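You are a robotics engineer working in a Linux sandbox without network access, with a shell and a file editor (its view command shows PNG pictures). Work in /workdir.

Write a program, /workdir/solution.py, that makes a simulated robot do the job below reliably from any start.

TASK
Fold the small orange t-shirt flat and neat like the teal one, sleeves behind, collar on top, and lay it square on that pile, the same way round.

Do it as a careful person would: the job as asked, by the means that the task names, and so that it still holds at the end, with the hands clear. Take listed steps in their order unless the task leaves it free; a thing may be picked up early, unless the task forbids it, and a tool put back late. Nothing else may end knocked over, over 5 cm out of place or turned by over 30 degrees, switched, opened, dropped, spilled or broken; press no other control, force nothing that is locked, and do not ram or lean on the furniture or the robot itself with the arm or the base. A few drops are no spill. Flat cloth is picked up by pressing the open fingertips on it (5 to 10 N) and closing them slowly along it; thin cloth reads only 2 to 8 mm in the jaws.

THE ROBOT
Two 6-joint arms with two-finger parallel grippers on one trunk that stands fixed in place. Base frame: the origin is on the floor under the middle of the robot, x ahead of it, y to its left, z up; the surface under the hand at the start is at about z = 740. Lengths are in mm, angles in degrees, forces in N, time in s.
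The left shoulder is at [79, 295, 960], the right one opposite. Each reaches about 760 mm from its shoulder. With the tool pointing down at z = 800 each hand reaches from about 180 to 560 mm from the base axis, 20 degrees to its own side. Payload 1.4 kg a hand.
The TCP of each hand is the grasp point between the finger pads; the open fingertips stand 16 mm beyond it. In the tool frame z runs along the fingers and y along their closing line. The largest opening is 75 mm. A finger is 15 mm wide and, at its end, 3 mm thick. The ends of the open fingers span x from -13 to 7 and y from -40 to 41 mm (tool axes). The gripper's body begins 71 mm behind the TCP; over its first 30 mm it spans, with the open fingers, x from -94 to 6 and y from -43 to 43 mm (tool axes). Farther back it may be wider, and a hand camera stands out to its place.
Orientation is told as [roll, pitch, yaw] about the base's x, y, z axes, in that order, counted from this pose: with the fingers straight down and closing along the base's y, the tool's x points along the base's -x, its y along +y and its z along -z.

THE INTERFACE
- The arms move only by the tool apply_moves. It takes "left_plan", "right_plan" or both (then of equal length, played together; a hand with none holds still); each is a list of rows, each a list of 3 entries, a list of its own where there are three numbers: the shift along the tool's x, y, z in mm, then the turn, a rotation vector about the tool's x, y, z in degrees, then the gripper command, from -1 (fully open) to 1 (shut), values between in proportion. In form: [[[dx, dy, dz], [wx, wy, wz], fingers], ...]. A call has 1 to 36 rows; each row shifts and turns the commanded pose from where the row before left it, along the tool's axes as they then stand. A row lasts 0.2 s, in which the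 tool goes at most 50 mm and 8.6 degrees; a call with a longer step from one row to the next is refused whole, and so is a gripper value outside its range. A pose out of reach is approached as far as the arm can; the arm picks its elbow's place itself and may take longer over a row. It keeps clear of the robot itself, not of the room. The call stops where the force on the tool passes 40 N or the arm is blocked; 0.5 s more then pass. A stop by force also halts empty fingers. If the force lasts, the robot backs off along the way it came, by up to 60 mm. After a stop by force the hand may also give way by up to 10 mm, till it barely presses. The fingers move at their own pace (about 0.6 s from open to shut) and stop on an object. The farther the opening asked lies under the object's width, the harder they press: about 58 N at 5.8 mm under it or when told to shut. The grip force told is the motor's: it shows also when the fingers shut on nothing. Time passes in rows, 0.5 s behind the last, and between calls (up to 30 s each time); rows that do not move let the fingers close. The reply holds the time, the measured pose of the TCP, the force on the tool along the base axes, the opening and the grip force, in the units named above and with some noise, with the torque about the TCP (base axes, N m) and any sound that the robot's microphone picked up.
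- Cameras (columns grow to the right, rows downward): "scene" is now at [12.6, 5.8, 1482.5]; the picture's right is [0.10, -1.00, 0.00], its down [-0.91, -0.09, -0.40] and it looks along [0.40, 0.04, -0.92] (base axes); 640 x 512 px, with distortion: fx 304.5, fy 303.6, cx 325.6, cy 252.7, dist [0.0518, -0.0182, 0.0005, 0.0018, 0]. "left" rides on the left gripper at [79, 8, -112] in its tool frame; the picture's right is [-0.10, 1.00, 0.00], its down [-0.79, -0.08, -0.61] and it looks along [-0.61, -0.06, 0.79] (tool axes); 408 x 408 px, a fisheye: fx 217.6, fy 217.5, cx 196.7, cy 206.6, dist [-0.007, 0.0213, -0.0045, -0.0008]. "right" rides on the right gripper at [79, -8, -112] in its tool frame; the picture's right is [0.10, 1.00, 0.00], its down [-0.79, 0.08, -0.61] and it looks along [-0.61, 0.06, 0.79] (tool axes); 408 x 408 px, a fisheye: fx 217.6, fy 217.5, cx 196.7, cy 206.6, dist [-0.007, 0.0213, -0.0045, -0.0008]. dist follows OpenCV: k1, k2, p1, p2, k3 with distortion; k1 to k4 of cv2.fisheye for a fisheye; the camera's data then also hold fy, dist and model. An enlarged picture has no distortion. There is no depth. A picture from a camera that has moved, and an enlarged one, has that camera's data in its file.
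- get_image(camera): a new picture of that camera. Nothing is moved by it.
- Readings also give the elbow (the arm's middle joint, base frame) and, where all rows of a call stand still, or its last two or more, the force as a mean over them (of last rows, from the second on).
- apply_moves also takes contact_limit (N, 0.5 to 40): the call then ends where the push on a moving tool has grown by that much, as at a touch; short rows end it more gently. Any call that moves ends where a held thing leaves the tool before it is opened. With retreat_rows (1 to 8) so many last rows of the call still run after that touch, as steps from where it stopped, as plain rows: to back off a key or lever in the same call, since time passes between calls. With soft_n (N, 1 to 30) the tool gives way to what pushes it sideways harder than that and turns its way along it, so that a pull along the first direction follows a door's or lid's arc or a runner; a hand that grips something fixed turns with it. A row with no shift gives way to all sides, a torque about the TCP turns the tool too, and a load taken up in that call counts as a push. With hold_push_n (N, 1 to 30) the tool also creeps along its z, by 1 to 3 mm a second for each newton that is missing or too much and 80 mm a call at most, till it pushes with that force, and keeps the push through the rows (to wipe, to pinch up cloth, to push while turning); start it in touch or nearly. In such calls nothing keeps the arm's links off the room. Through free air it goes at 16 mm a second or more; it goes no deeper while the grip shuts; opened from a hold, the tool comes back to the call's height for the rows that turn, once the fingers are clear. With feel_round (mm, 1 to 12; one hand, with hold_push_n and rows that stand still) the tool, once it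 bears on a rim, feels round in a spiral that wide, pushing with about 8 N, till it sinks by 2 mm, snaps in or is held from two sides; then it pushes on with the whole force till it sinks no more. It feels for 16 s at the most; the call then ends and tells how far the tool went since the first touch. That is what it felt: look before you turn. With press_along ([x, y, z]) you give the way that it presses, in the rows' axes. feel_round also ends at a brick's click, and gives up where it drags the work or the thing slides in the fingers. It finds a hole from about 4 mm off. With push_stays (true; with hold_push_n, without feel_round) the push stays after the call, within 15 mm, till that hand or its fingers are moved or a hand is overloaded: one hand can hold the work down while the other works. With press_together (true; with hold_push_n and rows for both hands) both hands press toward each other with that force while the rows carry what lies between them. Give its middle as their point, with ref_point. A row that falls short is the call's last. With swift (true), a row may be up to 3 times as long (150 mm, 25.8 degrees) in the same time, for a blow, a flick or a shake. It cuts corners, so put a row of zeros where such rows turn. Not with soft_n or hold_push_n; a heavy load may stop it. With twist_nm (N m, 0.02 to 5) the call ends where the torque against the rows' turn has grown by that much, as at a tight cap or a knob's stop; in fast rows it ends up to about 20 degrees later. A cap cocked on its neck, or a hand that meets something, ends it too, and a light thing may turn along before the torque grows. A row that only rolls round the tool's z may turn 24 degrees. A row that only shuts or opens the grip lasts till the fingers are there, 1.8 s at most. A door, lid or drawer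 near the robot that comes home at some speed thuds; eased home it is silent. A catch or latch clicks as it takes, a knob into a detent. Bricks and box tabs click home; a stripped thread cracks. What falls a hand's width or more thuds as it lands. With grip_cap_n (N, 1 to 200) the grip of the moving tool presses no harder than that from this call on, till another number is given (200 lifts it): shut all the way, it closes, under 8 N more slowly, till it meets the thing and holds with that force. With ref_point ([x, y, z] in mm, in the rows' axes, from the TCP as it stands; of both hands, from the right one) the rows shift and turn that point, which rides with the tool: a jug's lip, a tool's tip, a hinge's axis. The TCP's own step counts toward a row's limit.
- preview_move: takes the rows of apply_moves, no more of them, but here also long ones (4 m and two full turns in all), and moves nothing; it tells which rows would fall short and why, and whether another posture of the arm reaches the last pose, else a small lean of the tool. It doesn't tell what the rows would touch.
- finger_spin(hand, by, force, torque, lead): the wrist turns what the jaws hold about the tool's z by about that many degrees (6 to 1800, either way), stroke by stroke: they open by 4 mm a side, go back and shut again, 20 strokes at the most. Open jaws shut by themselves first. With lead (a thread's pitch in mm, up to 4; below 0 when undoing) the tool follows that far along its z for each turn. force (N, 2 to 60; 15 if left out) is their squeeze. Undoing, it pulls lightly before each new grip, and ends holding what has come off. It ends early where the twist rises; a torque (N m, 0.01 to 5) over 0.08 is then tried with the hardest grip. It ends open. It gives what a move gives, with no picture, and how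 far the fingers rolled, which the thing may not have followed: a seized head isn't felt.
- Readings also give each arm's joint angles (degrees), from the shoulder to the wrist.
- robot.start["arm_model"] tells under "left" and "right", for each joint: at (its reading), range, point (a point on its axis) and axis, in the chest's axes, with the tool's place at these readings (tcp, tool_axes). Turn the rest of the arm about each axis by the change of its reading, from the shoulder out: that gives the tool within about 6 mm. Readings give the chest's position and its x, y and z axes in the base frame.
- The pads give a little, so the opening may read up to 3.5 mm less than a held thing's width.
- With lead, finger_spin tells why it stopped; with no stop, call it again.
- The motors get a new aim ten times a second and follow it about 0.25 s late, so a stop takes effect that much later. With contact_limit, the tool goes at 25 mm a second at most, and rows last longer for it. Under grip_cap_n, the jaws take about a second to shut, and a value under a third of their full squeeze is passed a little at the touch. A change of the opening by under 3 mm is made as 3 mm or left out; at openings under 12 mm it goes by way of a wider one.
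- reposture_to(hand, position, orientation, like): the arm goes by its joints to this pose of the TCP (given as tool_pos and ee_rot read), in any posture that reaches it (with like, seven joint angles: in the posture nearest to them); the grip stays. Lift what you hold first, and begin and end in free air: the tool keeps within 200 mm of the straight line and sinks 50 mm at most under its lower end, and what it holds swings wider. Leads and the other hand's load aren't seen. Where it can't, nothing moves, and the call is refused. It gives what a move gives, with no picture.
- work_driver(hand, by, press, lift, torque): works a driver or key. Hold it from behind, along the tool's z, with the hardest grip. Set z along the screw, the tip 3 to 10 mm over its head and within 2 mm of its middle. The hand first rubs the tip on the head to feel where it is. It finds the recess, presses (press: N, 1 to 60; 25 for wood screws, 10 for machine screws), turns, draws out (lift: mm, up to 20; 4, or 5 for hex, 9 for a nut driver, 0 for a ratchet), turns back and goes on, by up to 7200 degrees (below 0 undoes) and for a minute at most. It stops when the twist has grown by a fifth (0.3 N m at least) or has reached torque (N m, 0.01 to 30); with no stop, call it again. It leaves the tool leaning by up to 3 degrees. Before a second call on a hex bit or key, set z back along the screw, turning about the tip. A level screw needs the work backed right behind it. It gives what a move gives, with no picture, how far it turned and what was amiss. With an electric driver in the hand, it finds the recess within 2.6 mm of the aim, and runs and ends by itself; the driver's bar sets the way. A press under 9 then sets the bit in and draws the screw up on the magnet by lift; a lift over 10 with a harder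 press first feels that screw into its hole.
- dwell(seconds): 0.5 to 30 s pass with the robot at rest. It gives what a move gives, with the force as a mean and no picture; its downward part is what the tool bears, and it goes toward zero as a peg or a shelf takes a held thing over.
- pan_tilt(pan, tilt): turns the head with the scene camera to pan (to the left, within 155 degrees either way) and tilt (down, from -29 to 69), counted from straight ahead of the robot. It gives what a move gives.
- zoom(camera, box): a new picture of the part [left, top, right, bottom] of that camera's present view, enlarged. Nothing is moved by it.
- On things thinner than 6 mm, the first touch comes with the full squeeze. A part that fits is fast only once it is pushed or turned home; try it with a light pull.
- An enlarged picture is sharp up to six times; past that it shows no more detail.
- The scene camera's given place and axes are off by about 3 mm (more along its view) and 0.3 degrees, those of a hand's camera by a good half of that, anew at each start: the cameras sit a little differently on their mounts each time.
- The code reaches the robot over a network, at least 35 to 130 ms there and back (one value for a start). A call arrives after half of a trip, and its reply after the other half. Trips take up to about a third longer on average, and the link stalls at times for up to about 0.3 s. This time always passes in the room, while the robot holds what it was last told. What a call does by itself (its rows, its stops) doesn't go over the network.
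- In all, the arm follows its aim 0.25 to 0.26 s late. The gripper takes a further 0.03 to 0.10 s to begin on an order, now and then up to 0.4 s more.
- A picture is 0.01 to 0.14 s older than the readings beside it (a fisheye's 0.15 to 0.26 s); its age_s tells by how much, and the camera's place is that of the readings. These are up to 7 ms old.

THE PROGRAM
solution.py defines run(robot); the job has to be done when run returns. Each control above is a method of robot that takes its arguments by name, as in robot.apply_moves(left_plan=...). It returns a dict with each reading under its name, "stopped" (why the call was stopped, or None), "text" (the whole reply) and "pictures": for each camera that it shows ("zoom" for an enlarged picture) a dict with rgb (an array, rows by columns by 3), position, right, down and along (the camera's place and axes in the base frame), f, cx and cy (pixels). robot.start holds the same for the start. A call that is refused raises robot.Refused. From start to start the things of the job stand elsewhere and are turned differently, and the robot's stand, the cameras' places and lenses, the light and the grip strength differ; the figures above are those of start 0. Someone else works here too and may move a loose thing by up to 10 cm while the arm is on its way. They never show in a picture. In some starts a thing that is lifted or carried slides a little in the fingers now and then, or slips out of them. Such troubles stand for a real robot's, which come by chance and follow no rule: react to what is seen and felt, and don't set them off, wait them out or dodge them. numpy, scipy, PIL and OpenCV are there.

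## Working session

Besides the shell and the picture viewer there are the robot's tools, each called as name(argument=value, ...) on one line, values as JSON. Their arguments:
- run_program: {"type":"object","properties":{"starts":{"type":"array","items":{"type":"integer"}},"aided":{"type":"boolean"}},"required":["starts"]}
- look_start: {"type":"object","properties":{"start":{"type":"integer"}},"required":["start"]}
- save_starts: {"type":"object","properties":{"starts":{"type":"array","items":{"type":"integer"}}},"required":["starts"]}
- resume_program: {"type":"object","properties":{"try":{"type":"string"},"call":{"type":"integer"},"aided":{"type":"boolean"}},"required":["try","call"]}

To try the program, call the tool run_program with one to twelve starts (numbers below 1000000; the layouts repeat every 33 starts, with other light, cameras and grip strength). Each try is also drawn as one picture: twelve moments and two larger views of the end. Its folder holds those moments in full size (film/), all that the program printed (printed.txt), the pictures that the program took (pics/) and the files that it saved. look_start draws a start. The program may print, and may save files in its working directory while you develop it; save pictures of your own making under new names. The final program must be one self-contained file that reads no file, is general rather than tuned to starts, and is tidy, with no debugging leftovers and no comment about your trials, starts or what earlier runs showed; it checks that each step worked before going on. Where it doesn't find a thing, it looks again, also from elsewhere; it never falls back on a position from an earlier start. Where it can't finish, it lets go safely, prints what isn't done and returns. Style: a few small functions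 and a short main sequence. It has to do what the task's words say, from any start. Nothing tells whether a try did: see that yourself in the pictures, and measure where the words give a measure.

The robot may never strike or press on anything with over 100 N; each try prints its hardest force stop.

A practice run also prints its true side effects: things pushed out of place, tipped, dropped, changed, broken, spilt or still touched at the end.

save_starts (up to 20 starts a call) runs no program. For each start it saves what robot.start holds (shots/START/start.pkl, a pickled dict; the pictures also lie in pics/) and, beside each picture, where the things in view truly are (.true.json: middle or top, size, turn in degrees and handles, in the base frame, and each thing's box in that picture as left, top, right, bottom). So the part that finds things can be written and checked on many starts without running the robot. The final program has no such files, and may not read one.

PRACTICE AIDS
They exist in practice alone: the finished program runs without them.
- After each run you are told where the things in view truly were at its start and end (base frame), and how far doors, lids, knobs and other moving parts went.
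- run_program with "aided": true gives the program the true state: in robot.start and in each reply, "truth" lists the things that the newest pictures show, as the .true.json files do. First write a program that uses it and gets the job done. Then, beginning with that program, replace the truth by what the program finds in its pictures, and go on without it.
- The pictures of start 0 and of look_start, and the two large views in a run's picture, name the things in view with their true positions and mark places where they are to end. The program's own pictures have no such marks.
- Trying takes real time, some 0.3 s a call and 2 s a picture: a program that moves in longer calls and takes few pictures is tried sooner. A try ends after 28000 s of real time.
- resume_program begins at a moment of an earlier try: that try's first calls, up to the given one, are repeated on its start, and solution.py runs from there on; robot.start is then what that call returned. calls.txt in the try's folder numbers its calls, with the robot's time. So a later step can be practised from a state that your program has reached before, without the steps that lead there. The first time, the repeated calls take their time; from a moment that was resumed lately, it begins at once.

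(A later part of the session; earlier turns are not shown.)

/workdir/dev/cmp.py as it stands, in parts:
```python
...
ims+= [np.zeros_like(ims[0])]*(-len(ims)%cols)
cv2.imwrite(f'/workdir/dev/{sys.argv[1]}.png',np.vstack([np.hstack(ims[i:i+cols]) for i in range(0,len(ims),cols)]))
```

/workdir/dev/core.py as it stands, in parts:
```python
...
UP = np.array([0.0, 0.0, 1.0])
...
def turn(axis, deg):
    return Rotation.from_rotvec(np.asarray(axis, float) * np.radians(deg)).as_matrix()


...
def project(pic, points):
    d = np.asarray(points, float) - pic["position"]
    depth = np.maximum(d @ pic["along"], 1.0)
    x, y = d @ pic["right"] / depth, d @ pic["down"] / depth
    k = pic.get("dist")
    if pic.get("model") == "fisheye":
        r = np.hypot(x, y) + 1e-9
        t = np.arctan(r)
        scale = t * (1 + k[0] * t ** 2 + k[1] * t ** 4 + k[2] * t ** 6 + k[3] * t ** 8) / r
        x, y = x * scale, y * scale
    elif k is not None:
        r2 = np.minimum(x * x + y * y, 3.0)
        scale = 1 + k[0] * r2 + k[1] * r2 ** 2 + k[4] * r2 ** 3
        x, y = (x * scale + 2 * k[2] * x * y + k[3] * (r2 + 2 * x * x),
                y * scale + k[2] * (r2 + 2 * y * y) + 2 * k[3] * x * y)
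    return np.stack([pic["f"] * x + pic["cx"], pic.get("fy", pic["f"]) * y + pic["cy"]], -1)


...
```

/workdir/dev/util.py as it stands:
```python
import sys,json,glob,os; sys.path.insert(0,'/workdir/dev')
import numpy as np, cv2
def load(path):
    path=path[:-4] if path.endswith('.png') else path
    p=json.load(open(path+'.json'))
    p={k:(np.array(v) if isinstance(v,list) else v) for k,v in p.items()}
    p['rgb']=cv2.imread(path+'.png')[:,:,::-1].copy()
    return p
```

View /workdir/dev/a.png

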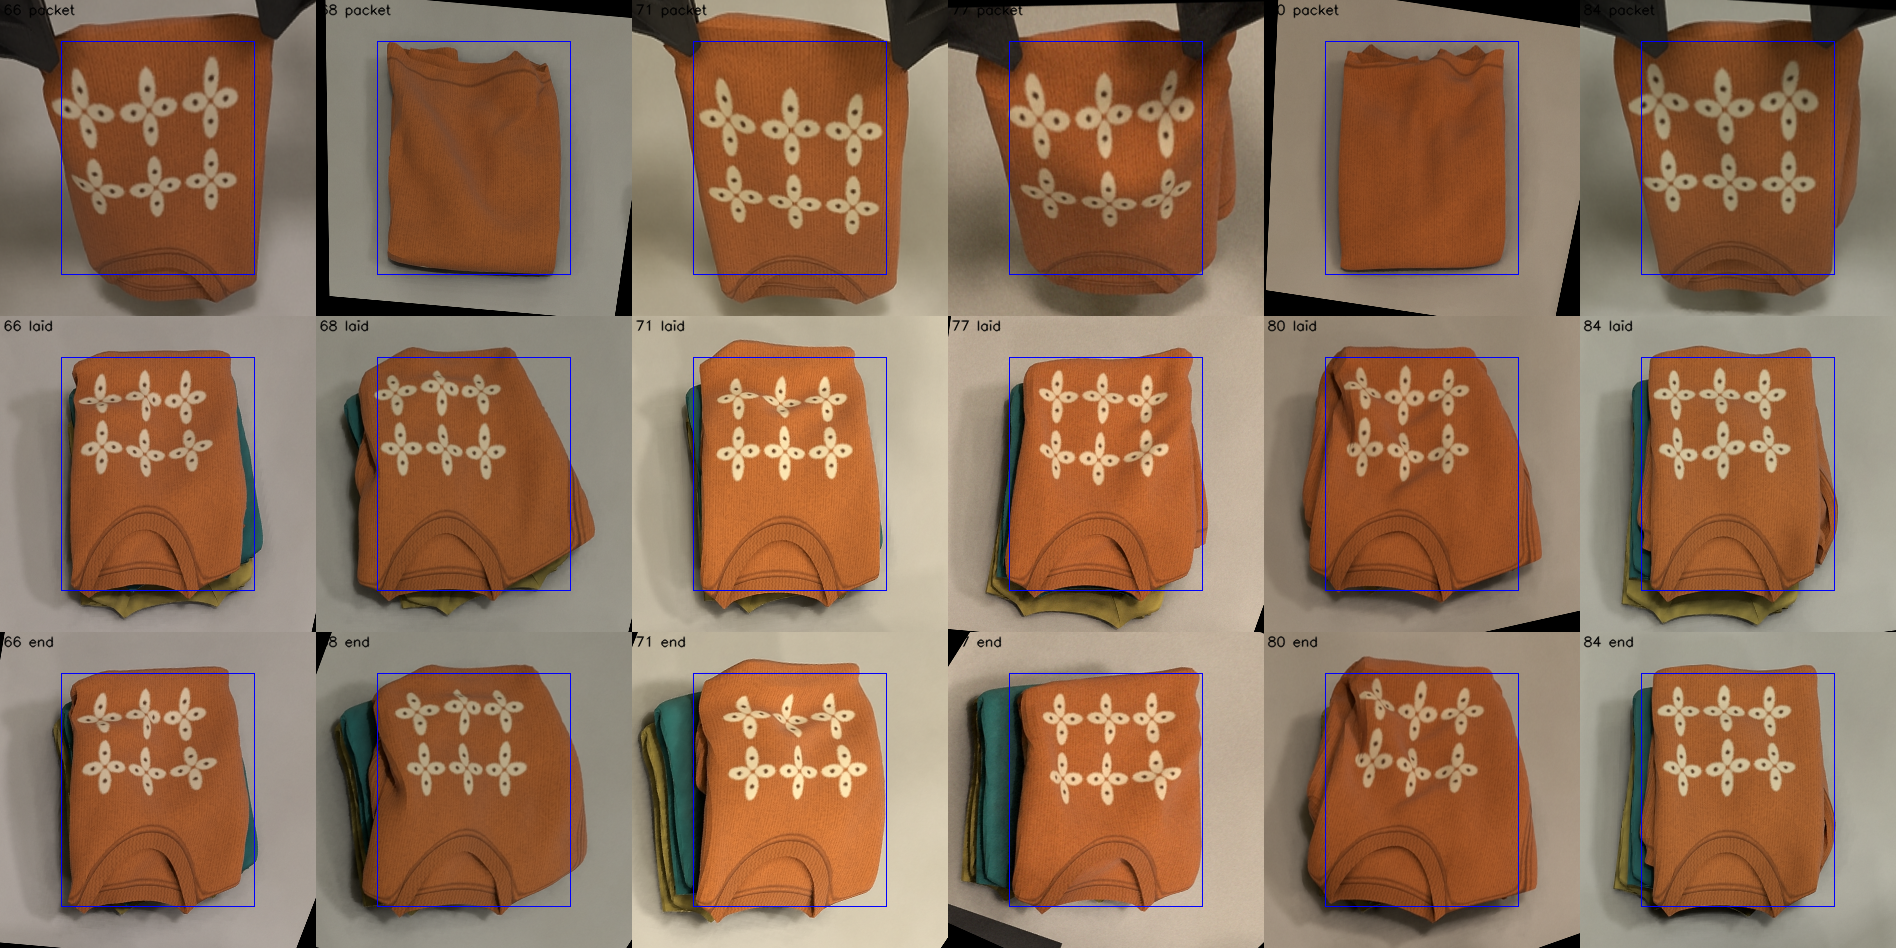

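View /workdir/dev/b.png

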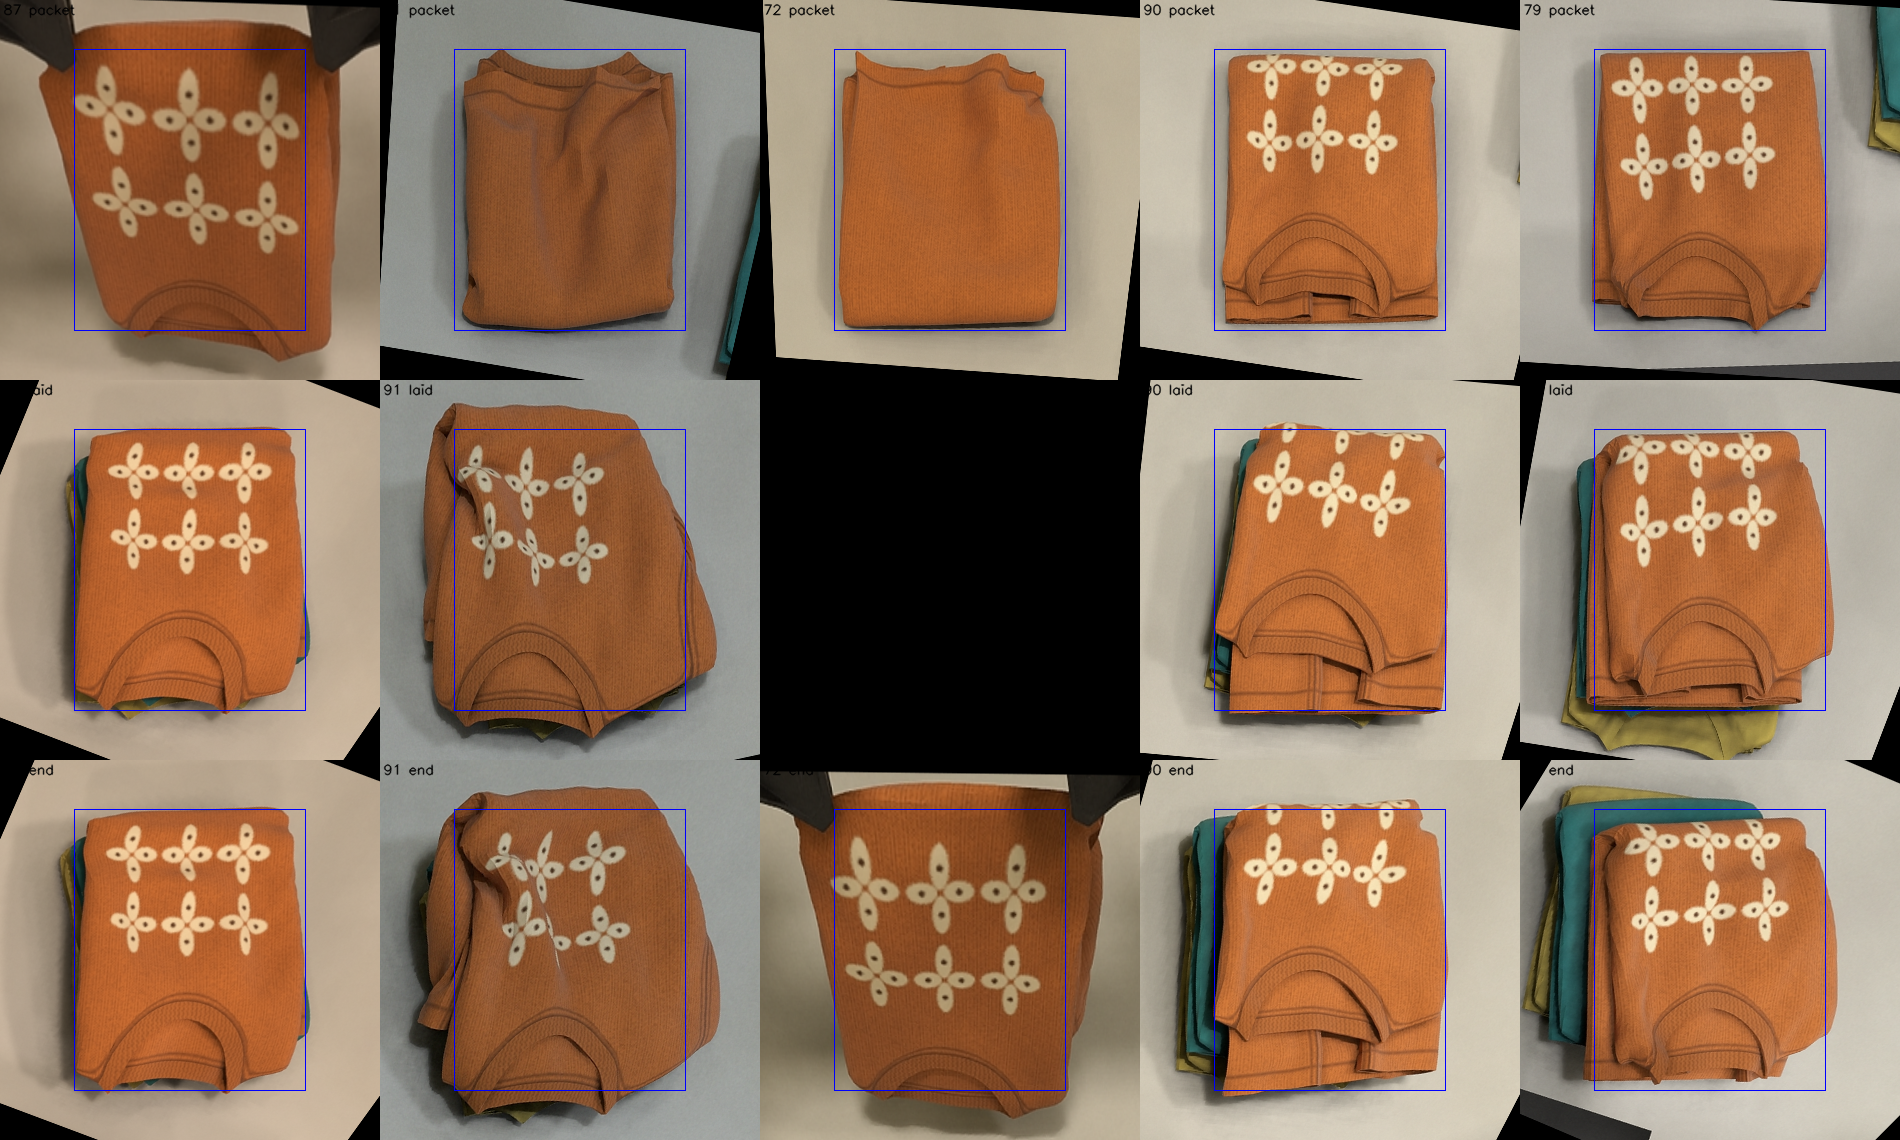

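```bash
cd /workdir/dev; cat > side.py <<'E'
# usage: side.py out run starts : the side views of the laid shirt
from util import *
from core import *
rows=[]
for s in sys.argv[3].split(','):
    d=f'/workdir/runs/{sys.argv[2]}_start{s}/pics/'
    row=[]
    for h in ('right','left'):
        c=[f for f in sorted(glob.glob(d+f'*_{h}.png')) if abs(json.load(open(f[:-3]+'json'))['along'][2])<0.35 and json.load(open(f[:-3]+'json'))['position'][2]>810]
        if not c: row.append(np.zeros((240,600,3),np.uint8)); continue
        p=load(c[-1]); a=p['along']*[1,1,0]; a/=np.linalg.norm(a); a=turn(UP,25 if h=='right' else -25)@a; r=np.cross(a,UP)
        u,w=np.meshgrid(np.linspace(-150,150,600),np.linspace(110,-10,240))
        P=p['position']*[1,1,0]+a*255+u[...,None]*r+(740+w)[...,None]*UP
        uv=project(p,P).astype(np.float32)
        im=cv2.remap(p['rgb'],uv[...,0],uv[...,1],cv2.INTER_CUBIC)[...,::-1].copy()
        cv2.putText(im,s+h,(3,14),0,0.45,(255,0,0),1,cv2.LINE_AA); row.append(im)
    rows.append(np.hstack(row))
cv2.imwrite(f'/workdir/dev/{sys.argv[1]}.png',np.vstack(rows))
E
python3 side.py a 046 66,71,87,90,79; grep -E "^(teal|orange|push|pushed)" ../runs/046_start{77,79,80,91}/log.txt | sed 's/.*start//; s/log.txt//; s/  */ /g' | cut -c1-130
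```

```text
77/:teal [ 334. -450. 740.] 18.7 [219. 191.] goal [ 400. -278.] -1
77/:push 90.0 160 -96 60 -20 z [-0.08 0.25 -0.97] [-0.08 0.25 -0.97] [ 0.01 0.26 -0.97]
77/:pushed t=169/969 | r [ 342 -384 746] e[-1 -4 -3] F[ 2 -2 -1] w74.6
77/:teal [ 396. -282. 740.] -2.3 [219. 185.] goal [ 400. -278.] -1
77/:orange [ 398. -289. 740.] 0.2 [247. 199.] goal [ 339. -455.] 21
77/:push 180 89 0 0 0 z [ 0.16 0. -0.99] [-0.02 -0. -1. ] [-0.22 -0. -0.97]
77/:pushed t=246/1493 | r [ 449 -288 752] e[8 0 1] F[5 0 1] w74.9
77/:orange [ 333. -287. 740.] -1.8 [246. 193.] goal [ 339. -455.] 21
77/:push -90.0 167 -24 -6 21 z [-0.01 -0.26 -0.97] [-0.01 -0.26 -0.97] [ 0.09 -0.24 -0.97]
77/:pushed t=267/1609 | r [ 294 -357 746] e[-1 2 -2] F[ 1 1 -1] w74.9
77/:orange [ 335. -465. 740.] 17.8 [244. 185.] goal [ 339. -455.] 21
79/:teal [ 308. -461. 740.] 4.2 [222. 191.] goal [ 455. -245.] -5
79/:push 90.0 217 -130 61 -9 z [-0.02 0.26 -0.97] [-0.02 0.26 -0.97] [ 0.02 0.26 -0.97]
79/:pushed t=182/1200 | r [ 367 -346 746] e[-3 -4 -3] F[ 1 -1 0] w75.1
79/:teal [ 412. -248. 740.] 2.7 [222. 186.] goal [ 455. -245.] -5
79/:push 0 43 0 0 0 z [-0.17 -0.01 -0.98] [-0.17 -0.01 -0.98] [-0.17 -0.01 -0.98]
79/:pushed t=197/1226 | r [ 324 -252 756] e[-13 -1 7] F[-2 0 1] w75.1
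79/:teal [ 474. -236. 740.] 4.9 [222. 186.] goal [ 455. -245.] -5
79/:orange [ 473. -246. 740.] 7.5 [228. 205.] goal [ 308. -472.] 7
79/:push 180 192 0 0 0 z [ 0.42 0.06 -0.91] [ 0.26 0.03 -0.97] [-0.26 -0.03 -0.97]
79/:pushed t=277/1679 | r [ 423 -250 760] e[19 5 10] F[5 2 6] w75.1
79/:orange [ 286. -284. 740.] 14.3 [219. 207.] goal [ 308. -472.] 7
79/:push -90.0 188 -16 15 -8 z [ 0.06 -0.25 -0.97] [ 0.06 -0.25 -0.97] [ 0.03 -0.26 -0.97]
79/:pushed t=301/1806 | r [ 304 -356 747] e[-3 3 -2] F[ 0 2 -1] w75.1
79/:orange [ 329. -480. 740.] 22.0 [216. 213.] goal [ 308. -472.] 7
80/:teal [ 438. -488. 740.] -22.6 [220. 185.] goal [ 438. -255.] -8
80/:push 180 61 0 0 0 z [ 0.39 -0.16 -0.91] [ 0.24 -0.1 -0.97] [ 0.14 -0.06 -0.99]
80/:pushed t=159/935 | r [ 495 -511 758] e[ 4 -1 6] F[-3 2 0] w74.9
80/:teal [ 380. -458. 740.] -24.7 [220. 185.] goal [ 438. -255.] -8
80/:push 90.0 211 0 -13 17 z [ 0.11 0.24 -0.97] [ 0.11 0.24 -0.97] [ 0.03 0.26 -0.97]
80/:pushed t=179/977 | r [ 433 -360 748] e[-5 -4 -3] F[-1 -1 0] w74.9
80/:teal [ 444. -266. 740.] -11.3 [218. 182.] goal [ 438. -255.] -8
80/:teal [ 444. -267. 740.] -11.3 [218. 182.] goal [ 438. -255.] -8
80/:orange [ 431. -261. 740.] -12.0 [258. 229.] goal [ 427. -481.] -23
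80/:push -90.0 210 75 -32 -11 z [-0.05 -0.25 -0.97] [-0.05 -0.25 -0.97] [-0.1 -0.24 -0.97]
80/:pushed t=283/1614 | r [ 458 -352 750] e[ 0 7 -1] F[2 1 0] w74.9
80/:orange [ 389. -428. 740.] -22.8 [262. 226.] goal [ 427. -481.] -23
80/:push -90.0 34 20 -65 -1 z [-0.1 -0.24 -0.97] [-0.1 -0.24 -0.97] [-0.1 -0.24 -0.97]
80/:orange [ 389. -428. 740.] -22.8 [262. 226.] goal [ 427. -481.] -23
80/:push -90.0 34 20 -65 -1 z [-0.1 -0.24 -0.97] [-0.1 -0.24 -0.97] [-0.1 -0.24 -0.97]
80/:orange [ 389. -428. 740.] -22.8 [262. 226.] goal [ 427. -481.] -23
80/:push -90.0 34 20 -65 -1 z [-0.1 -0.24 -0.97] [-0.1 -0.24 -0.97] [-0.1 -0.24 -0.97]
80/:orange [ 389. -428. 740.] -22.8 [262. 226.] goal [ 427. -481.] -23
80/:push -90.0 34 20 -65 -1 z [-0.1 -0.24 -0.97] [-0.1 -0.24 -0.97] [-0.1 -0.24 -0.97]
80/:orange [ 389. -428. 740.] -22.9 [262. 226.] goal [ 427. -481.] -23
80/:push -90.0 34 20 -66 0 z [-0.1 -0.24 -0.97] [-0.1 -0.24 -0.97] [-0.1 -0.24 -0.97]
80/:orange [ 389. -428. 740.] -22.9 [262. 226.] goal [ 427. -481.] -23
80/:push -90.0 34 20 -66 0 z [-0.1 -0.24 -0.97] [-0.1 -0.24 -0.97] [-0.1 -0.24 -0.97]
91/:teal [ 557. -473. 740.] 18.8 [221. 194.] goal [ 480. -220.] -1
91/:push 90.0 262 45 -5 -20 z [ 0.24 -0.69 -0.68] [ 0.19 -0.57 -0.8 ] [ 0.01 0.26 -0.97]
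91/:teal [ 557. -473. 740.] 18.8 [221. 194.] goal [ 480. -220.] -1
91/:push 90.0 261 45 -5 -20 z [ 0.24 -0.69 -0.68] [ 0.19 -0.57 -0.8 ] [ 0.01 0.26 -0.97]
91/:pushed t=222/1291 | r [ 482 -336 755] e[ 7 -9 4] F[ 2 -2 2] w74.4
91/:teal [ 502. -222. 740.] -5.9 [221. 184.] goal [ 480. -220.] -1
91/:orange [ 494. -216. 740.] -7.9 [287. 234.] goal [ 548. -470.] 17
91/:push -90.0 258 40 -33 25 z [ 0.01 0.05 -1. ] [-0.02 -0.12 -0.99] [ 0.08 -0.25 -0.97]
91/:pushed t=315/1780 | r [ 486 -353 748] e[ 0 7 -3] F[ 2 1 -1] w75.0
91/:orange [ 533. -421. 740.] 7.4 [269. 245.] goal [ 548. -470.] 17
91/:push -90.0 51 7 -37 6 z [ 0.03 -0.26 -0.97] [ 0.03 -0.26 -0.97] [ 0.06 -0.25 -0.97]
91/:pushed t=334/1825 | r [ 482 -348 747] e[-1 3 -4] F[2 1 0] w75.0
91/:orange [ 533. -421. 740.] 7.6 [269. 245.] goal [ 548. -470.] 17
91/:push -90.0 51 7 -36 6 z [ 0.03 -0.26 -0.97] [ 0.03 -0.26 -0.97] [ 0.06 -0.25 -0.97]
91/:pushed t=354/1868 | r [ 482 -350 747] e[-1 1 -4] F[2 2 0] w75.0
91/:orange [ 533. -421. 740.] 7.6 [269. 246.] goal [ 548. -470.] 17
91/:push -90.0 51 7 -36 6 z [ 0.03 -0.26 -0.97] [ 0.03 -0.26 -0.97] [ 0.06 -0.25 -0.97]
91/:pushed t=373/1909 | r [ 483 -346 747] e[ 0 5 -4] F[2 2 2] w74.8
91/:orange [ 533. -421. 740.] 7.4 [269. 246.] goal [ 548. -470.] 17
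91/:push -90.0 51 7 -37 6 z [ 0.03 -0.26 -0.97] [ 0.03 -0.26 -0.97] [ 0.06 -0.25 -0.97]
91/:pushed t=393/1946 | r [ 482 -350 748] e[-1 1 -4] F[ 2 1 -1] w75.0
91/:orange [ 533. -421. 740.] 7.6 [269. 245.] goal [ 548. -470.] 17
91/:push -90.0 51 7 -36 6 z [ 0.03 -0.26 -0.97] [ 0.03 -0.26 -0.97] [ 0.06 -0.25 -0.97]
91/:pushed t=412/1981 | r [ 481 -351 747] e[-2 0 -4] F[0 0 0] w75.0
91/:orange [ 533. -421. 740.] 7.4 [269. 247.] goal [ 548. -470.] 17
91/:push -90.0 51 8 -37 6 z [ 0.03 -0.26 -0.97] [ 0.03 -0.26 -0.97] [ 0.06 -0.25 -0.97]
91/:pushed t=431/2016 | r [ 481 -349 748] e[-2 2 -4] F[0 2 2] w74.8
```

View /workdir/dev/a.png

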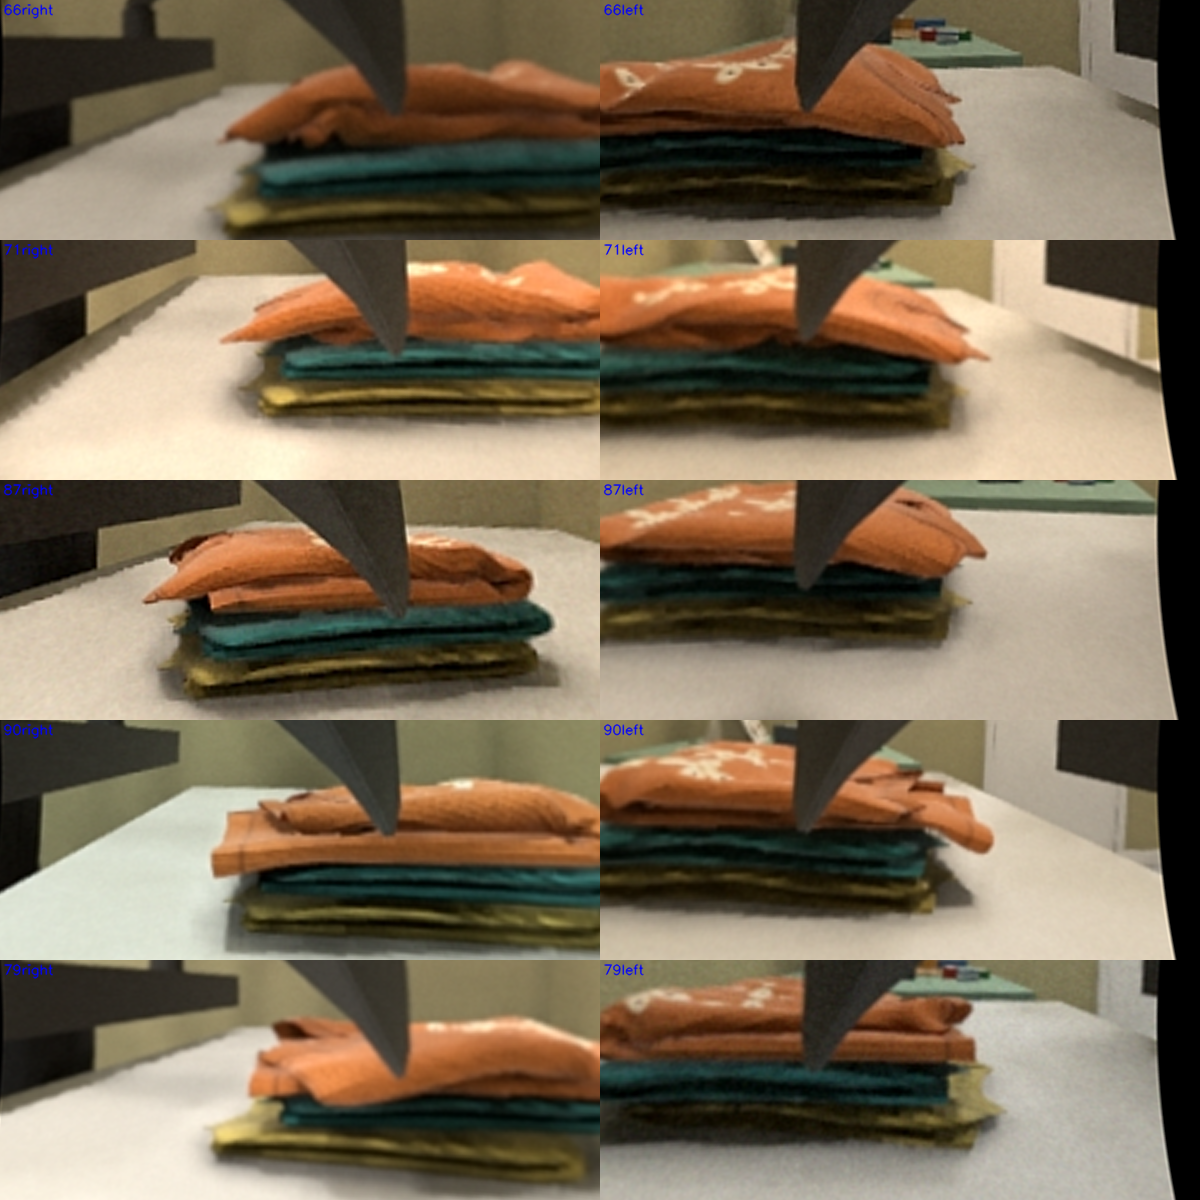

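```bash
cd /workdir; grep -E "^(pressed|lifted|frame)" runs/046_start98/log.txt | sed 's/  */ /g' | cut -c1-190; grep -B6 -A4 "stopped" runs/046_start91/log.txt | sed 's/  */ /g' | cut -c1-200; echo; grep -hE "^lifted" runs/04[36]_start*/log.txt | sed 's/  */ /g; s/\[ /[/g' | awk '{print $0}' | grep -E "l \[5[0-9][0-9] 1" | cut -c1-80 | head -40
```

```text
frame [663. -71.] 176.4 gap 0.9 v+ [165. 166.] v- [-166. -166.] ext [ -2. -258.] [451. 258.]
frame [ 510. -170.] 95.4 gap 3.8 v+ [168. 165.] v- [-162. -166.] ext [ 6. -260.] [446. 257.]
pressed {'left': [1.0, -17.0], 'right': [0.0, -1.0]} t=34/181 | l [256 135 744] e[ 1 -4 13] F[-2 0 13] w32.7 | r [ 368 -164 739] e[ 2 3 16] F[-3 0 10] w33.0
pressed {'left': [-5.0, -1.0]} t=37/224 | l [259 119 744] e[ 3 -3 13] F[-2 1 12] w32.7 | r [ 368 -164 739] e[ 2 3 16] F[-3 1 9] w33.0
pressed {'left': [-2.0, 2.0]} t=40/266 | l [254 118 744] e[ 3 -3 13] F[-2 1 10] w33.0 | r [ 368 -164 739] e[ 2 3 16] F[-2 1 9] w33.0
lifted [-2.2 -7.9] t=44/313 | l [250 123 756] e[ 0 2 -2] F[ 2 -2 -1] w2.0 | r [ 362 -170 753] e[-4 -3 -5] F[ 1 0 -1] w3.6
frame [ 488. -182.] 94.5 gap 3.6 v+ [78. 83.] v- [-161. -161.] ext [ -1. -255.] [448. 83.]
frame [ 331. -175.] 90.5 gap 3.2 v+ [78. 82.] v- [-164. -160.] ext [ -1. -253.] [449. 82.]
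pressed {'left': [1.0, -1.0], 'right': [1.0, 6.0]} t=85/527 | l [553 152 743] e[ 5 -2 20] F[0 0 5] w33.0 | r [ 470 -160 740] e[ 4 1 18] F[-2 1 6] w33.0
pressed {'right': [-4.0, 1.0]} t=90/569 | l [553 152 743] e[ 5 -2 20] F[0 1 6] w33.0 | r [ 472 -155 740] e[ 6 0 18] F[-2 0 6] w33.0
pressed {'right': [-1.0, 1.0]} t=94/611 | l [553 152 743] e[ 5 -2 20] F[1 1 7] w33.0 | r [ 468 -155 740] e[ 6 -1 18] F[-1 -1 7] w33.0
lifted [-1.7 -7.3] t=97/650 | l [541 155 748] e[ -7 1 -10] F[-2 1 -1] w0.0 | r [ 460 -159 750] e[-2 -4 -8] F[ 1 1 -1] w3.3
frame [ 337. -178.] 89.9 gap 4.6 v+ [74. 82.] v- [-162. -161.] ext [ -3. -242.] [448. 82.]
pressed {'left': [2.0, -3.0], 'right': [0.0, 4.0]} t=114/706 | l [550 146 743] e[ 6 -2 24] F[-3 0 6] w33.0 | r [ 474 -161 740] e[ 4 2 22] F[-2 0 7] w32.7
pressed {'left': [1.0, -1.0], 'right': [-2.0, 2.0]} t=118/742 | l [551 143 743] e[ 5 -1 24] F[-3 1 6] w33.0 | r [ 474 -159 740] e[ 4 0 21] F[-2 0 6] w32.7
lifted [-0.8 -7.2] t=125/813 | l [538 146 746] e[ -8 2 -12] F[ 0 0 -1] w0.0 | r [ 466 -163 751] e[-5 -4 -7] F[ 2 1 -2] w3.6
frame [ 355. -184.] 92.4 gap 5.6 v+ [78. 82.] v- [-148. -162.] ext [ -0. -246.] [449. 82.]
pressed {'left': [-2.0, -3.0], 'right': [1.0, 4.0]} t=141/866 | l [562 144 742] e[ 8 -3 28] F[-3 2 6] w33.0 | r [ 474 -132 740] e[ 5 3 25] F[-1 0 8] w32.7
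pressed {'left': [6.0, 0.0], 'right': [2.0, 1.0]} t=146/911 | l [559 140 742] e[ 7 -4 28] F[-1 0 9] w32.7 | r [ 475 -130 740] e[ 5 1 25] F[-2 0 9] w32.7
pressed {'left': [0.0, 0.0]} t=150/951 | l [565 140 743] e[ 7 -4 28] F[-1 0 8] w33.0 | r [ 475 -130 740] e[ 5 1 25] F[-1 0 9] w32.7
lifted [ 1.1 -7.4] t=157/1040 | l [550 145 746] e[ -8 1 -12] F[-2 1 -1] w0.0 | r [ 464 -136 748] e[ -6 -5 -10] F[ 0 1 -1] w2.0
frame [ 351. -184.] 89.0 gap 5.7 v+ [68. 81.] v- [-158. -165.] ext [ -5. -241.] [448. 83.]
pressed {'left': [-6.0, -3.0], 'right': [-4.0, 3.0]} t=173/1121 | l [576 138 742] e[ 9 -5 32] F[-2 0 7] w33.0 | r [ 488 -165 740] e[ 5 3 29] F[-3 0 11] w33.3
pressed {'left': [11.0, -2.0], 'right': [-1.0, 3.0]} t=178/1164 | l [568 135 742] e[ 7 -5 32] F[ 1 1 12] w32.7 | r [ 485 -164 740] e[ 6 1 28] F[-2 0 9] w33.3
pressed {'left': [10.0, -5.0]} t=182/1203 | l [580 133 742] e[ 7 -5 33] F[ 3 0 10] w32.7 | r [ 485 -164 740] e[ 6 0 29] F[-1 0 8] w33.3
lifted [ 3.3 -8.4] t=189/1285 | l [572 136 760] e[ 0 -1 2] F[-4 1 0] w0.3 | r [ 476 -168 749] e[-4 -3 -9] F[-1 0 -1] w3.0
pressed {'left': [1.0, 1.0], 'right': [1.0, 1.0]} t=177/1106 | l [255 44 739] e[ 10 -15 15] F[-2 1 7] w33.0 | r [256 -57 755] e[10 16 17] F[-2 -2 9] w32.8
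blind t=177/1106 | l [255 44 739] e[ 10 -15 15] F[-2 1 7] w33.0 | r [256 -57 755] e[10 16 17] F[-2 -2 9] w32.8
lifted [-2. 13.1] t=180/1147 | l [244 57 758] e[-1 -1 0] F[ 1 -1 -2] w1.8 | r [247 -70 758] e[1 3 0] F[0 0 0] w2.0
over t=184/1188 | l [634 63 766] e[-4 0 6] F[0 0 1] w1.8 | r [641 -38 769] e[-1 4 9] F[-4 -1 1] w2.0
teal [ 557. -473. 740.] 18.8 [221. 194.] goal [ 480. -220.] -1
push 90.0 262 45 -5 -20 z [ 0.24 -0.69 -0.68] [ 0.19 -0.57 -0.8 ] [ 0.01 0.26 -0.97]
 stopped: stopped in row 3 (right hand): the force on the tool passed its limit at 40 N (the readings are from after the stop); th []
teal [ 557. -473. 740.] 18.8 [221. 194.] goal [ 480. -220.] -1
push 90.0 261 45 -5 -20 z [ 0.24 -0.69 -0.68] [ 0.19 -0.57 -0.8 ] [ 0.01 0.26 -0.97]
beside t=210/1260 | r [ 618 -617 768] e[ 7 -2 22] F[1 0 1] w74.4
pushed t=222/1291 | r [ 482 -336 755] e[ 7 -9 4] F[ 2 -2 2] w74.4

lifted [-0.9 2.7] t=93/725 | l [531 155 748] e[-6 5 -10] F[-2 1 0] w2.6 | r [457
lifted [-0.4 -4.6] t=93/731 | l [559 143 747] e[-5 0 -11] F[1 0 -1] w3.6 | r [46
lifted [0.1 -9. ] t=100/771 | l [536 161 745] e[-7 -1 -13] F[1 0 -1] w3.0 | r [4
lifted [0.6 2.4] t=99/763 | l [535 160 749] e[-2 4 -9] F[4 -1 -1] w1.9 | r [464 
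lifted [-2.5 -1.1] t=92/693 | l [544 156 747] e[-7 1 -11] F[-1 0 -1] w3.1 | r [4
lifted [-5.1 -10.6] t=98/727 | l [544 197 748] e[-5 0 -10] F[2 0 -1] w1.9 | r [4
lifted [0.1 -6. ] t=92/681 | l [528 195 746] e[-6 1 -12] F[1 -1 -2] w3.1 | r [45
lifted [-2.2 -8.2] t=96/727 | l [550 174 748] e[-5 -2 -10] F[-3 -1 0] w0.0 | r [
lifted [-0.1 -8.1] t=120/857 | l [545 165 748] e[-6 -1 -10] F[0 -1 -1] w2.9 | r 
lifted [-1.5 0.2] t=102/780 | l [550 159 747] e[-6 -1 -11] F[0 -1 -1] w3.1 | r [
lifted [-3.9 11.5] t=100/766 | l [535 152 746] e[-5 3 -12] F[0 -1 -1] w2.0 | r [
lifted [3.5 -6.8] t=122/930 | l [545 163 749] e[-7 -3 -9] F[-2 1 -1] w0.0 | r [4
lifted [5.2 -5.7] t=150/1118 | l [538 158 747] e[-7 -1 -11] F[-2 0 -1] w0.0 | r 
lifted [6.8 -5.5] t=179/1301 | l [547 166 746] e[-7 0 -12] F[1 -2 -1] w1.8 | r [
lifted [5.1 4.1] t=101/651 | l [535 145 746] e[-10 2 -12] F[-2 1 -1] w3.1 | r [4
lifted [-0.2 0.5] t=99/612 | l [548 157 747] e[-5 1 -11] F[-5 0 0] w3.8 | r [477
lifted [3.9 -6.8] t=89/504 | l [536 159 746] e[-8 -3 -12] F[3 -2 -1] w2.6 | r [4
lifted [5. 8.5] t=94/574 | l [538 144 746] e[-6 2 -12] F[-1 0 -1] w2.6 | r [464 
lifted [-5.1 -2.8] t=94/620 | l [541 142 748] e[-4 1 -10] F[2 0 -1] w3.7 | r [45
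lifted [3.7 0. ] t=84/486 | l [542 154 746] e[-6 1 -12] F[4 -1 -2] w1.9 | r [471
lifted [-5. -1.5] t=88/526 | l [525 184 748] e[-10 1 -10] F[2 0 -2] w3.0 | r [45
lifted [-3.7 -2.9] t=90/540 | l [551 175 748] e[-6 1 -10] F[-1 -1 -2] w2.6 | r [
lifted [-0.3 -1.8] t=86/539 | l [547 155 746] e[-7 -1 -12] F[2 0 -1] w2.7 | r [4
lifted [-2. 13.1] t=126/757 | l [530 152 748] e[-5 3 -10] F[5 -3 -1] w3.4 | r [4
lifted [-1.7 -7.3] t=97/650 | l [541 155 748] e[-7 1 -10] F[-2 1 -1] w0.0 | r [4
lifted [-0.8 -7.2] t=125/813 | l [538 146 746] e[-8 2 -12] F[0 0 -1] w0.0 | r [4
lifted [1.1 -7.4] t=157/1040 | l [550 145 746] e[-8 1 -12] F[-2 1 -1] w0.0 | r [
lifted [3.3 -8.4] t=189/1285 | l [572 136 760] e[0 -1 2] F[-4 1 0] w0.3 | r [476
```

```bash
cd /workdir/dev; python3 - <<'E'
from util import *
fs=sorted(glob.glob('/workdir/runs/046_start98/pics/*_left.png'))[-6:]+sorted(glob.glob('/workdir/runs/046_start66/pics/*_left.png'))[2:6]
ims=[]
for f in fs:
    im=cv2.resize(cv2.imread(f)[110:290,100:300],None,fx=1.9,fy=1.9,interpolation=cv2.INTER_CUBIC); cv2.putText(im,f.split('start')[1],(3,14),0,0.45,(255,0,0),1); ims.append(im)
cv2.imwrite('a.png',np.vstack([np.hstack(ims[:5]),np.hstack(ims[5:])]))
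E
```

```text
(no output)
```

View /workdir/dev/a.png

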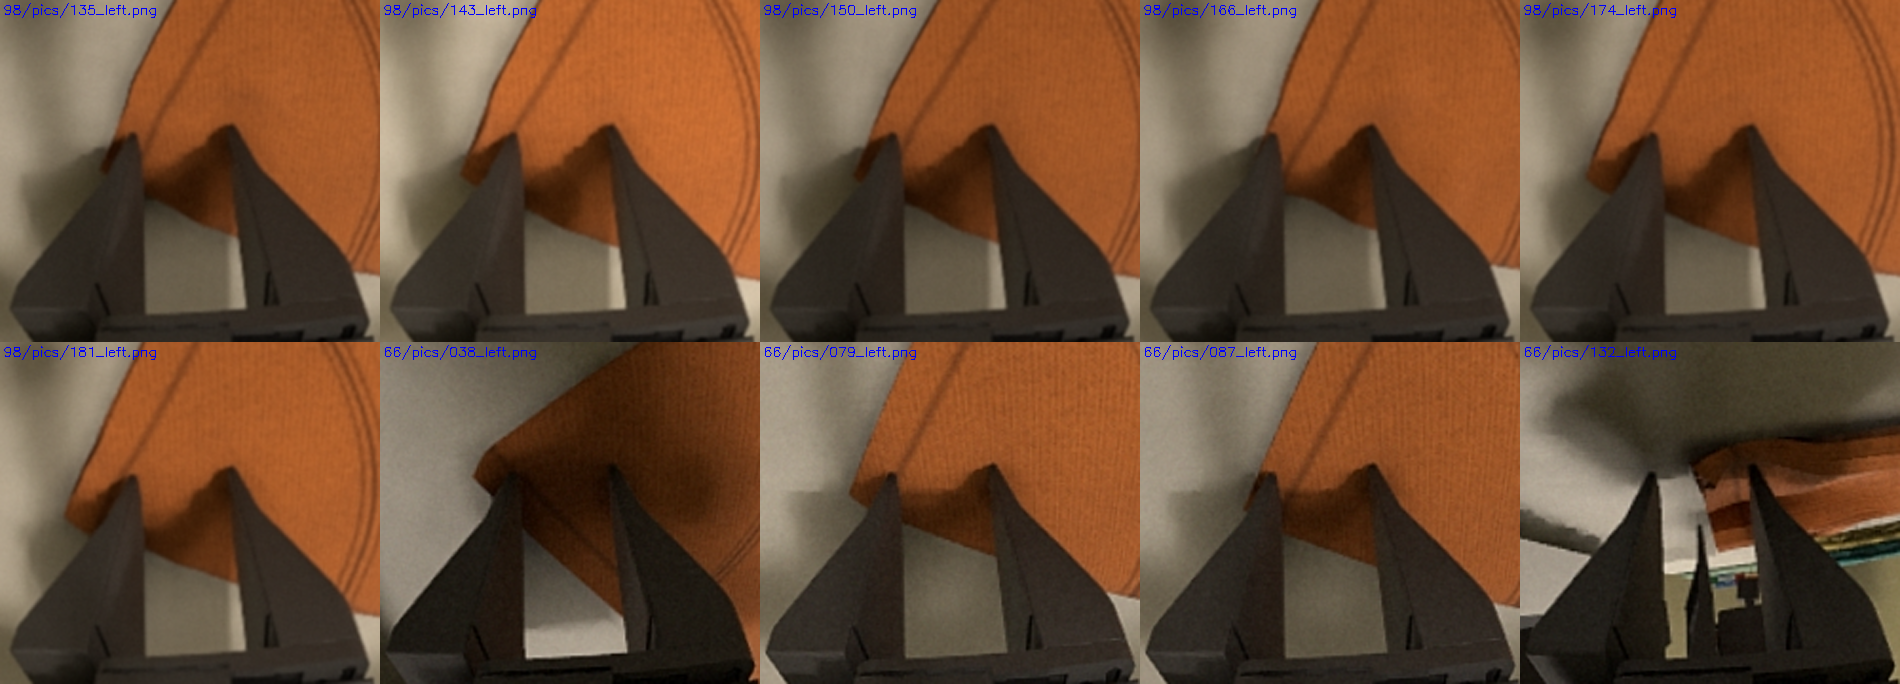

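```bash
cd /workdir && ls && ls dev && wc -l dev/core.py dev/steps.py dev/dbg.py solution.py && cat dev/mk.sh && cat dev/dbg.py && cat dev/var.py
```

```text
__pycache__
dev
pics
runs
shots
solution.py
start0
a.png
b.png
cmp.py
core.py
core_039.py
core_043.py
dbg.py
e1.py
e2.py
e3.py
e4.py
exp.py
exp_collar.py
exp_drag.py
exp_fold.py
exp_push.py
exp_t1.py
exp_tow.py
exp_two.py
keys.py
laid.py
lib0.py
lib1.py
lib2.py
log.py
log.txt
m1.py
mk.sh
mont.py
ov.py
ov0.png
ov1.png
ov2.png
piles.json
piles_all.json
res.py
sel.py
show.py
side.py
solution_043.py
steps.py
steps_039.py
steps_043.py
steps_old.py
steps_tow.py
t.png
t1.py
t2.py
t3.py
t4.py
t5.py
t6.py
t7.py
t8.py
tops.py
tv.png
tv.py
util.py
var.py
  346 dev/core.py
  364 dev/steps.py
   59 dev/dbg.py
  774 solution.py
 1543 total
cd /workdir; cat dev/core.py dev/steps.py dev/var.py dev/dbg.py $@ > solution.py; python3 -m py_compile solution.py; date

# ---- development hooks
import time, builtins, re
_log = open("log.txt", "w")
def print(*a, **k):
    builtins.print(*a, file=_log, flush=True, **k)
_T0 = time.time()
_A = []
CFG = dict(way="B", hem=dict(v=48, out=3, end=430, taut=2, z=22, lean=40, rise=140, wipe=40),
           flip=dict(v=62, out=3, short=14, taut=3, h=280, z=58, step=20, wipe=(12, 35, 12)), half=[88, 80], stage=0, stop=0, firm=0.85, hard=1.1,
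           push=dict(c=95, z=7, tilt=15),
           collar=dict(slant=50, s=427, inset=-1, short=16, taut=8, z=26, rise=0.75, round=2.0),
           two=dict(out=3, inset=15, taut=3, z=58, h=130, short=14, step=20))
def REPORT(frame, points, gap):
    local = frame.local(points)
    try: e = "v+ %s v- %s" % (edge(local, 1, 1, 20, 240)((20, 240)).round(), edge(local, 1, -1, 20, 240)((20, 240)).round())
    except Trouble: e = ""
    print("frame", frame.origin[:2].round(), round(frame.angle, 1), "gap %.1f" % gap, e, "ext", local.min(0).round(), local.max(0).round())
def SETUP(arms):
    _A.append(arms)
    import os, re
    v = VAR.get("run%d" % int(re.findall(r"(\d+)_start", os.getcwd())[-1]), VAR.get(int(re.findall(r"start(\d+)", os.getcwd())[-1]), {}))
    print(v)
    for k, x in v.items():
        if isinstance(x, dict): CFG[k].update(x)
        else: CFG[k] = x
def DBG(tag, cams=(), zoom=None, half=280):
    A = _A[0]; r = A.reply
    s = "%s t=%.0f/%.0f" % (tag, r["t"], time.time() - _T0)
    for h in HANDS:
        p, R = A.pose(h)
        if np.linalg.norm(p - A.PARK[h][0]) < 30: continue
        s += " | %s %s e%s F%s w%s" % (h[0], np.round(p).astype(int), np.round(p - A.aim[h][0]).astype(int), np.round(r[h + "_wrist_force"]).astype(int), r[h + "_grip_width"])
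    print(s)
    for h in cams: A.picture(h)
    if zoom is not None: A.close_up(zoom, half)
_move = Arms.move
def _checked(self, paths, *a, **k):
    for h, path in paths.items():
        m = [margin(h, g[0], g[1]) for g in path]
        if min(m) < 0:
            g = path[int(np.argmin(m))]
            print("  !! margin", h, np.round(g[0]), np.round(joints(h, *g[:2])[0]), np.round(joints(h, *g[:2])[1]))
    ok = _move(self, paths, *a, **k)
    if not ok: print("  stopped:", str(self.reply["stopped"])[:120], [l[:200] for l in self.reply["text"].split("\n") if "out of reach" in l])
    else:
        for h in paths:
            e = self.pose(h)[0] - self.aim[h][0]
            if np.linalg.norm(e) > 36: print("  !! off", h, np.round(self.aim[h][0]), np.round(e), repr([l for l in self.reply["text"].split("\n") if not re.match(r"(left_|right_|t:|chest|head)", l)])[:260])
    return ok
Arms.move = _checked

def SIDEVIEW(arms, pile):
    for tip, axes in ((pile.at(0, -215, 45), tool(pile.angle + 90 - 25, 48)), (pile.at(0, 215, 45), tool(pile.angle - 90 + 25, 48))):
        h = "right" if pile.local(tip)[1] < 0 else "left"
        arms.swing({h: (tip + 120 * UP, axes)}, 75)
        arms.move({h: [(tip + 30 * UP, lean(h, tip + 30 * UP, axes))]})
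        arms.picture(h)
        arms.leave([h], 200)
_A_ = dict(way="A", two=dict(h=105))
_N = dict(flip=dict(v=46, wipe=(35, 10, 10)))
_W = dict(hem=dict(v=60))
_S = dict(half=[86, 86])
VAR = {66: {}, 68: _N, 71: _W, 77: {**_N, **_S}, 80: {}, 84: _N, 87: _S, 98: {**_W, **_N}, 91: {}, 72: _S, 90: _A_, 79: _A_}
```

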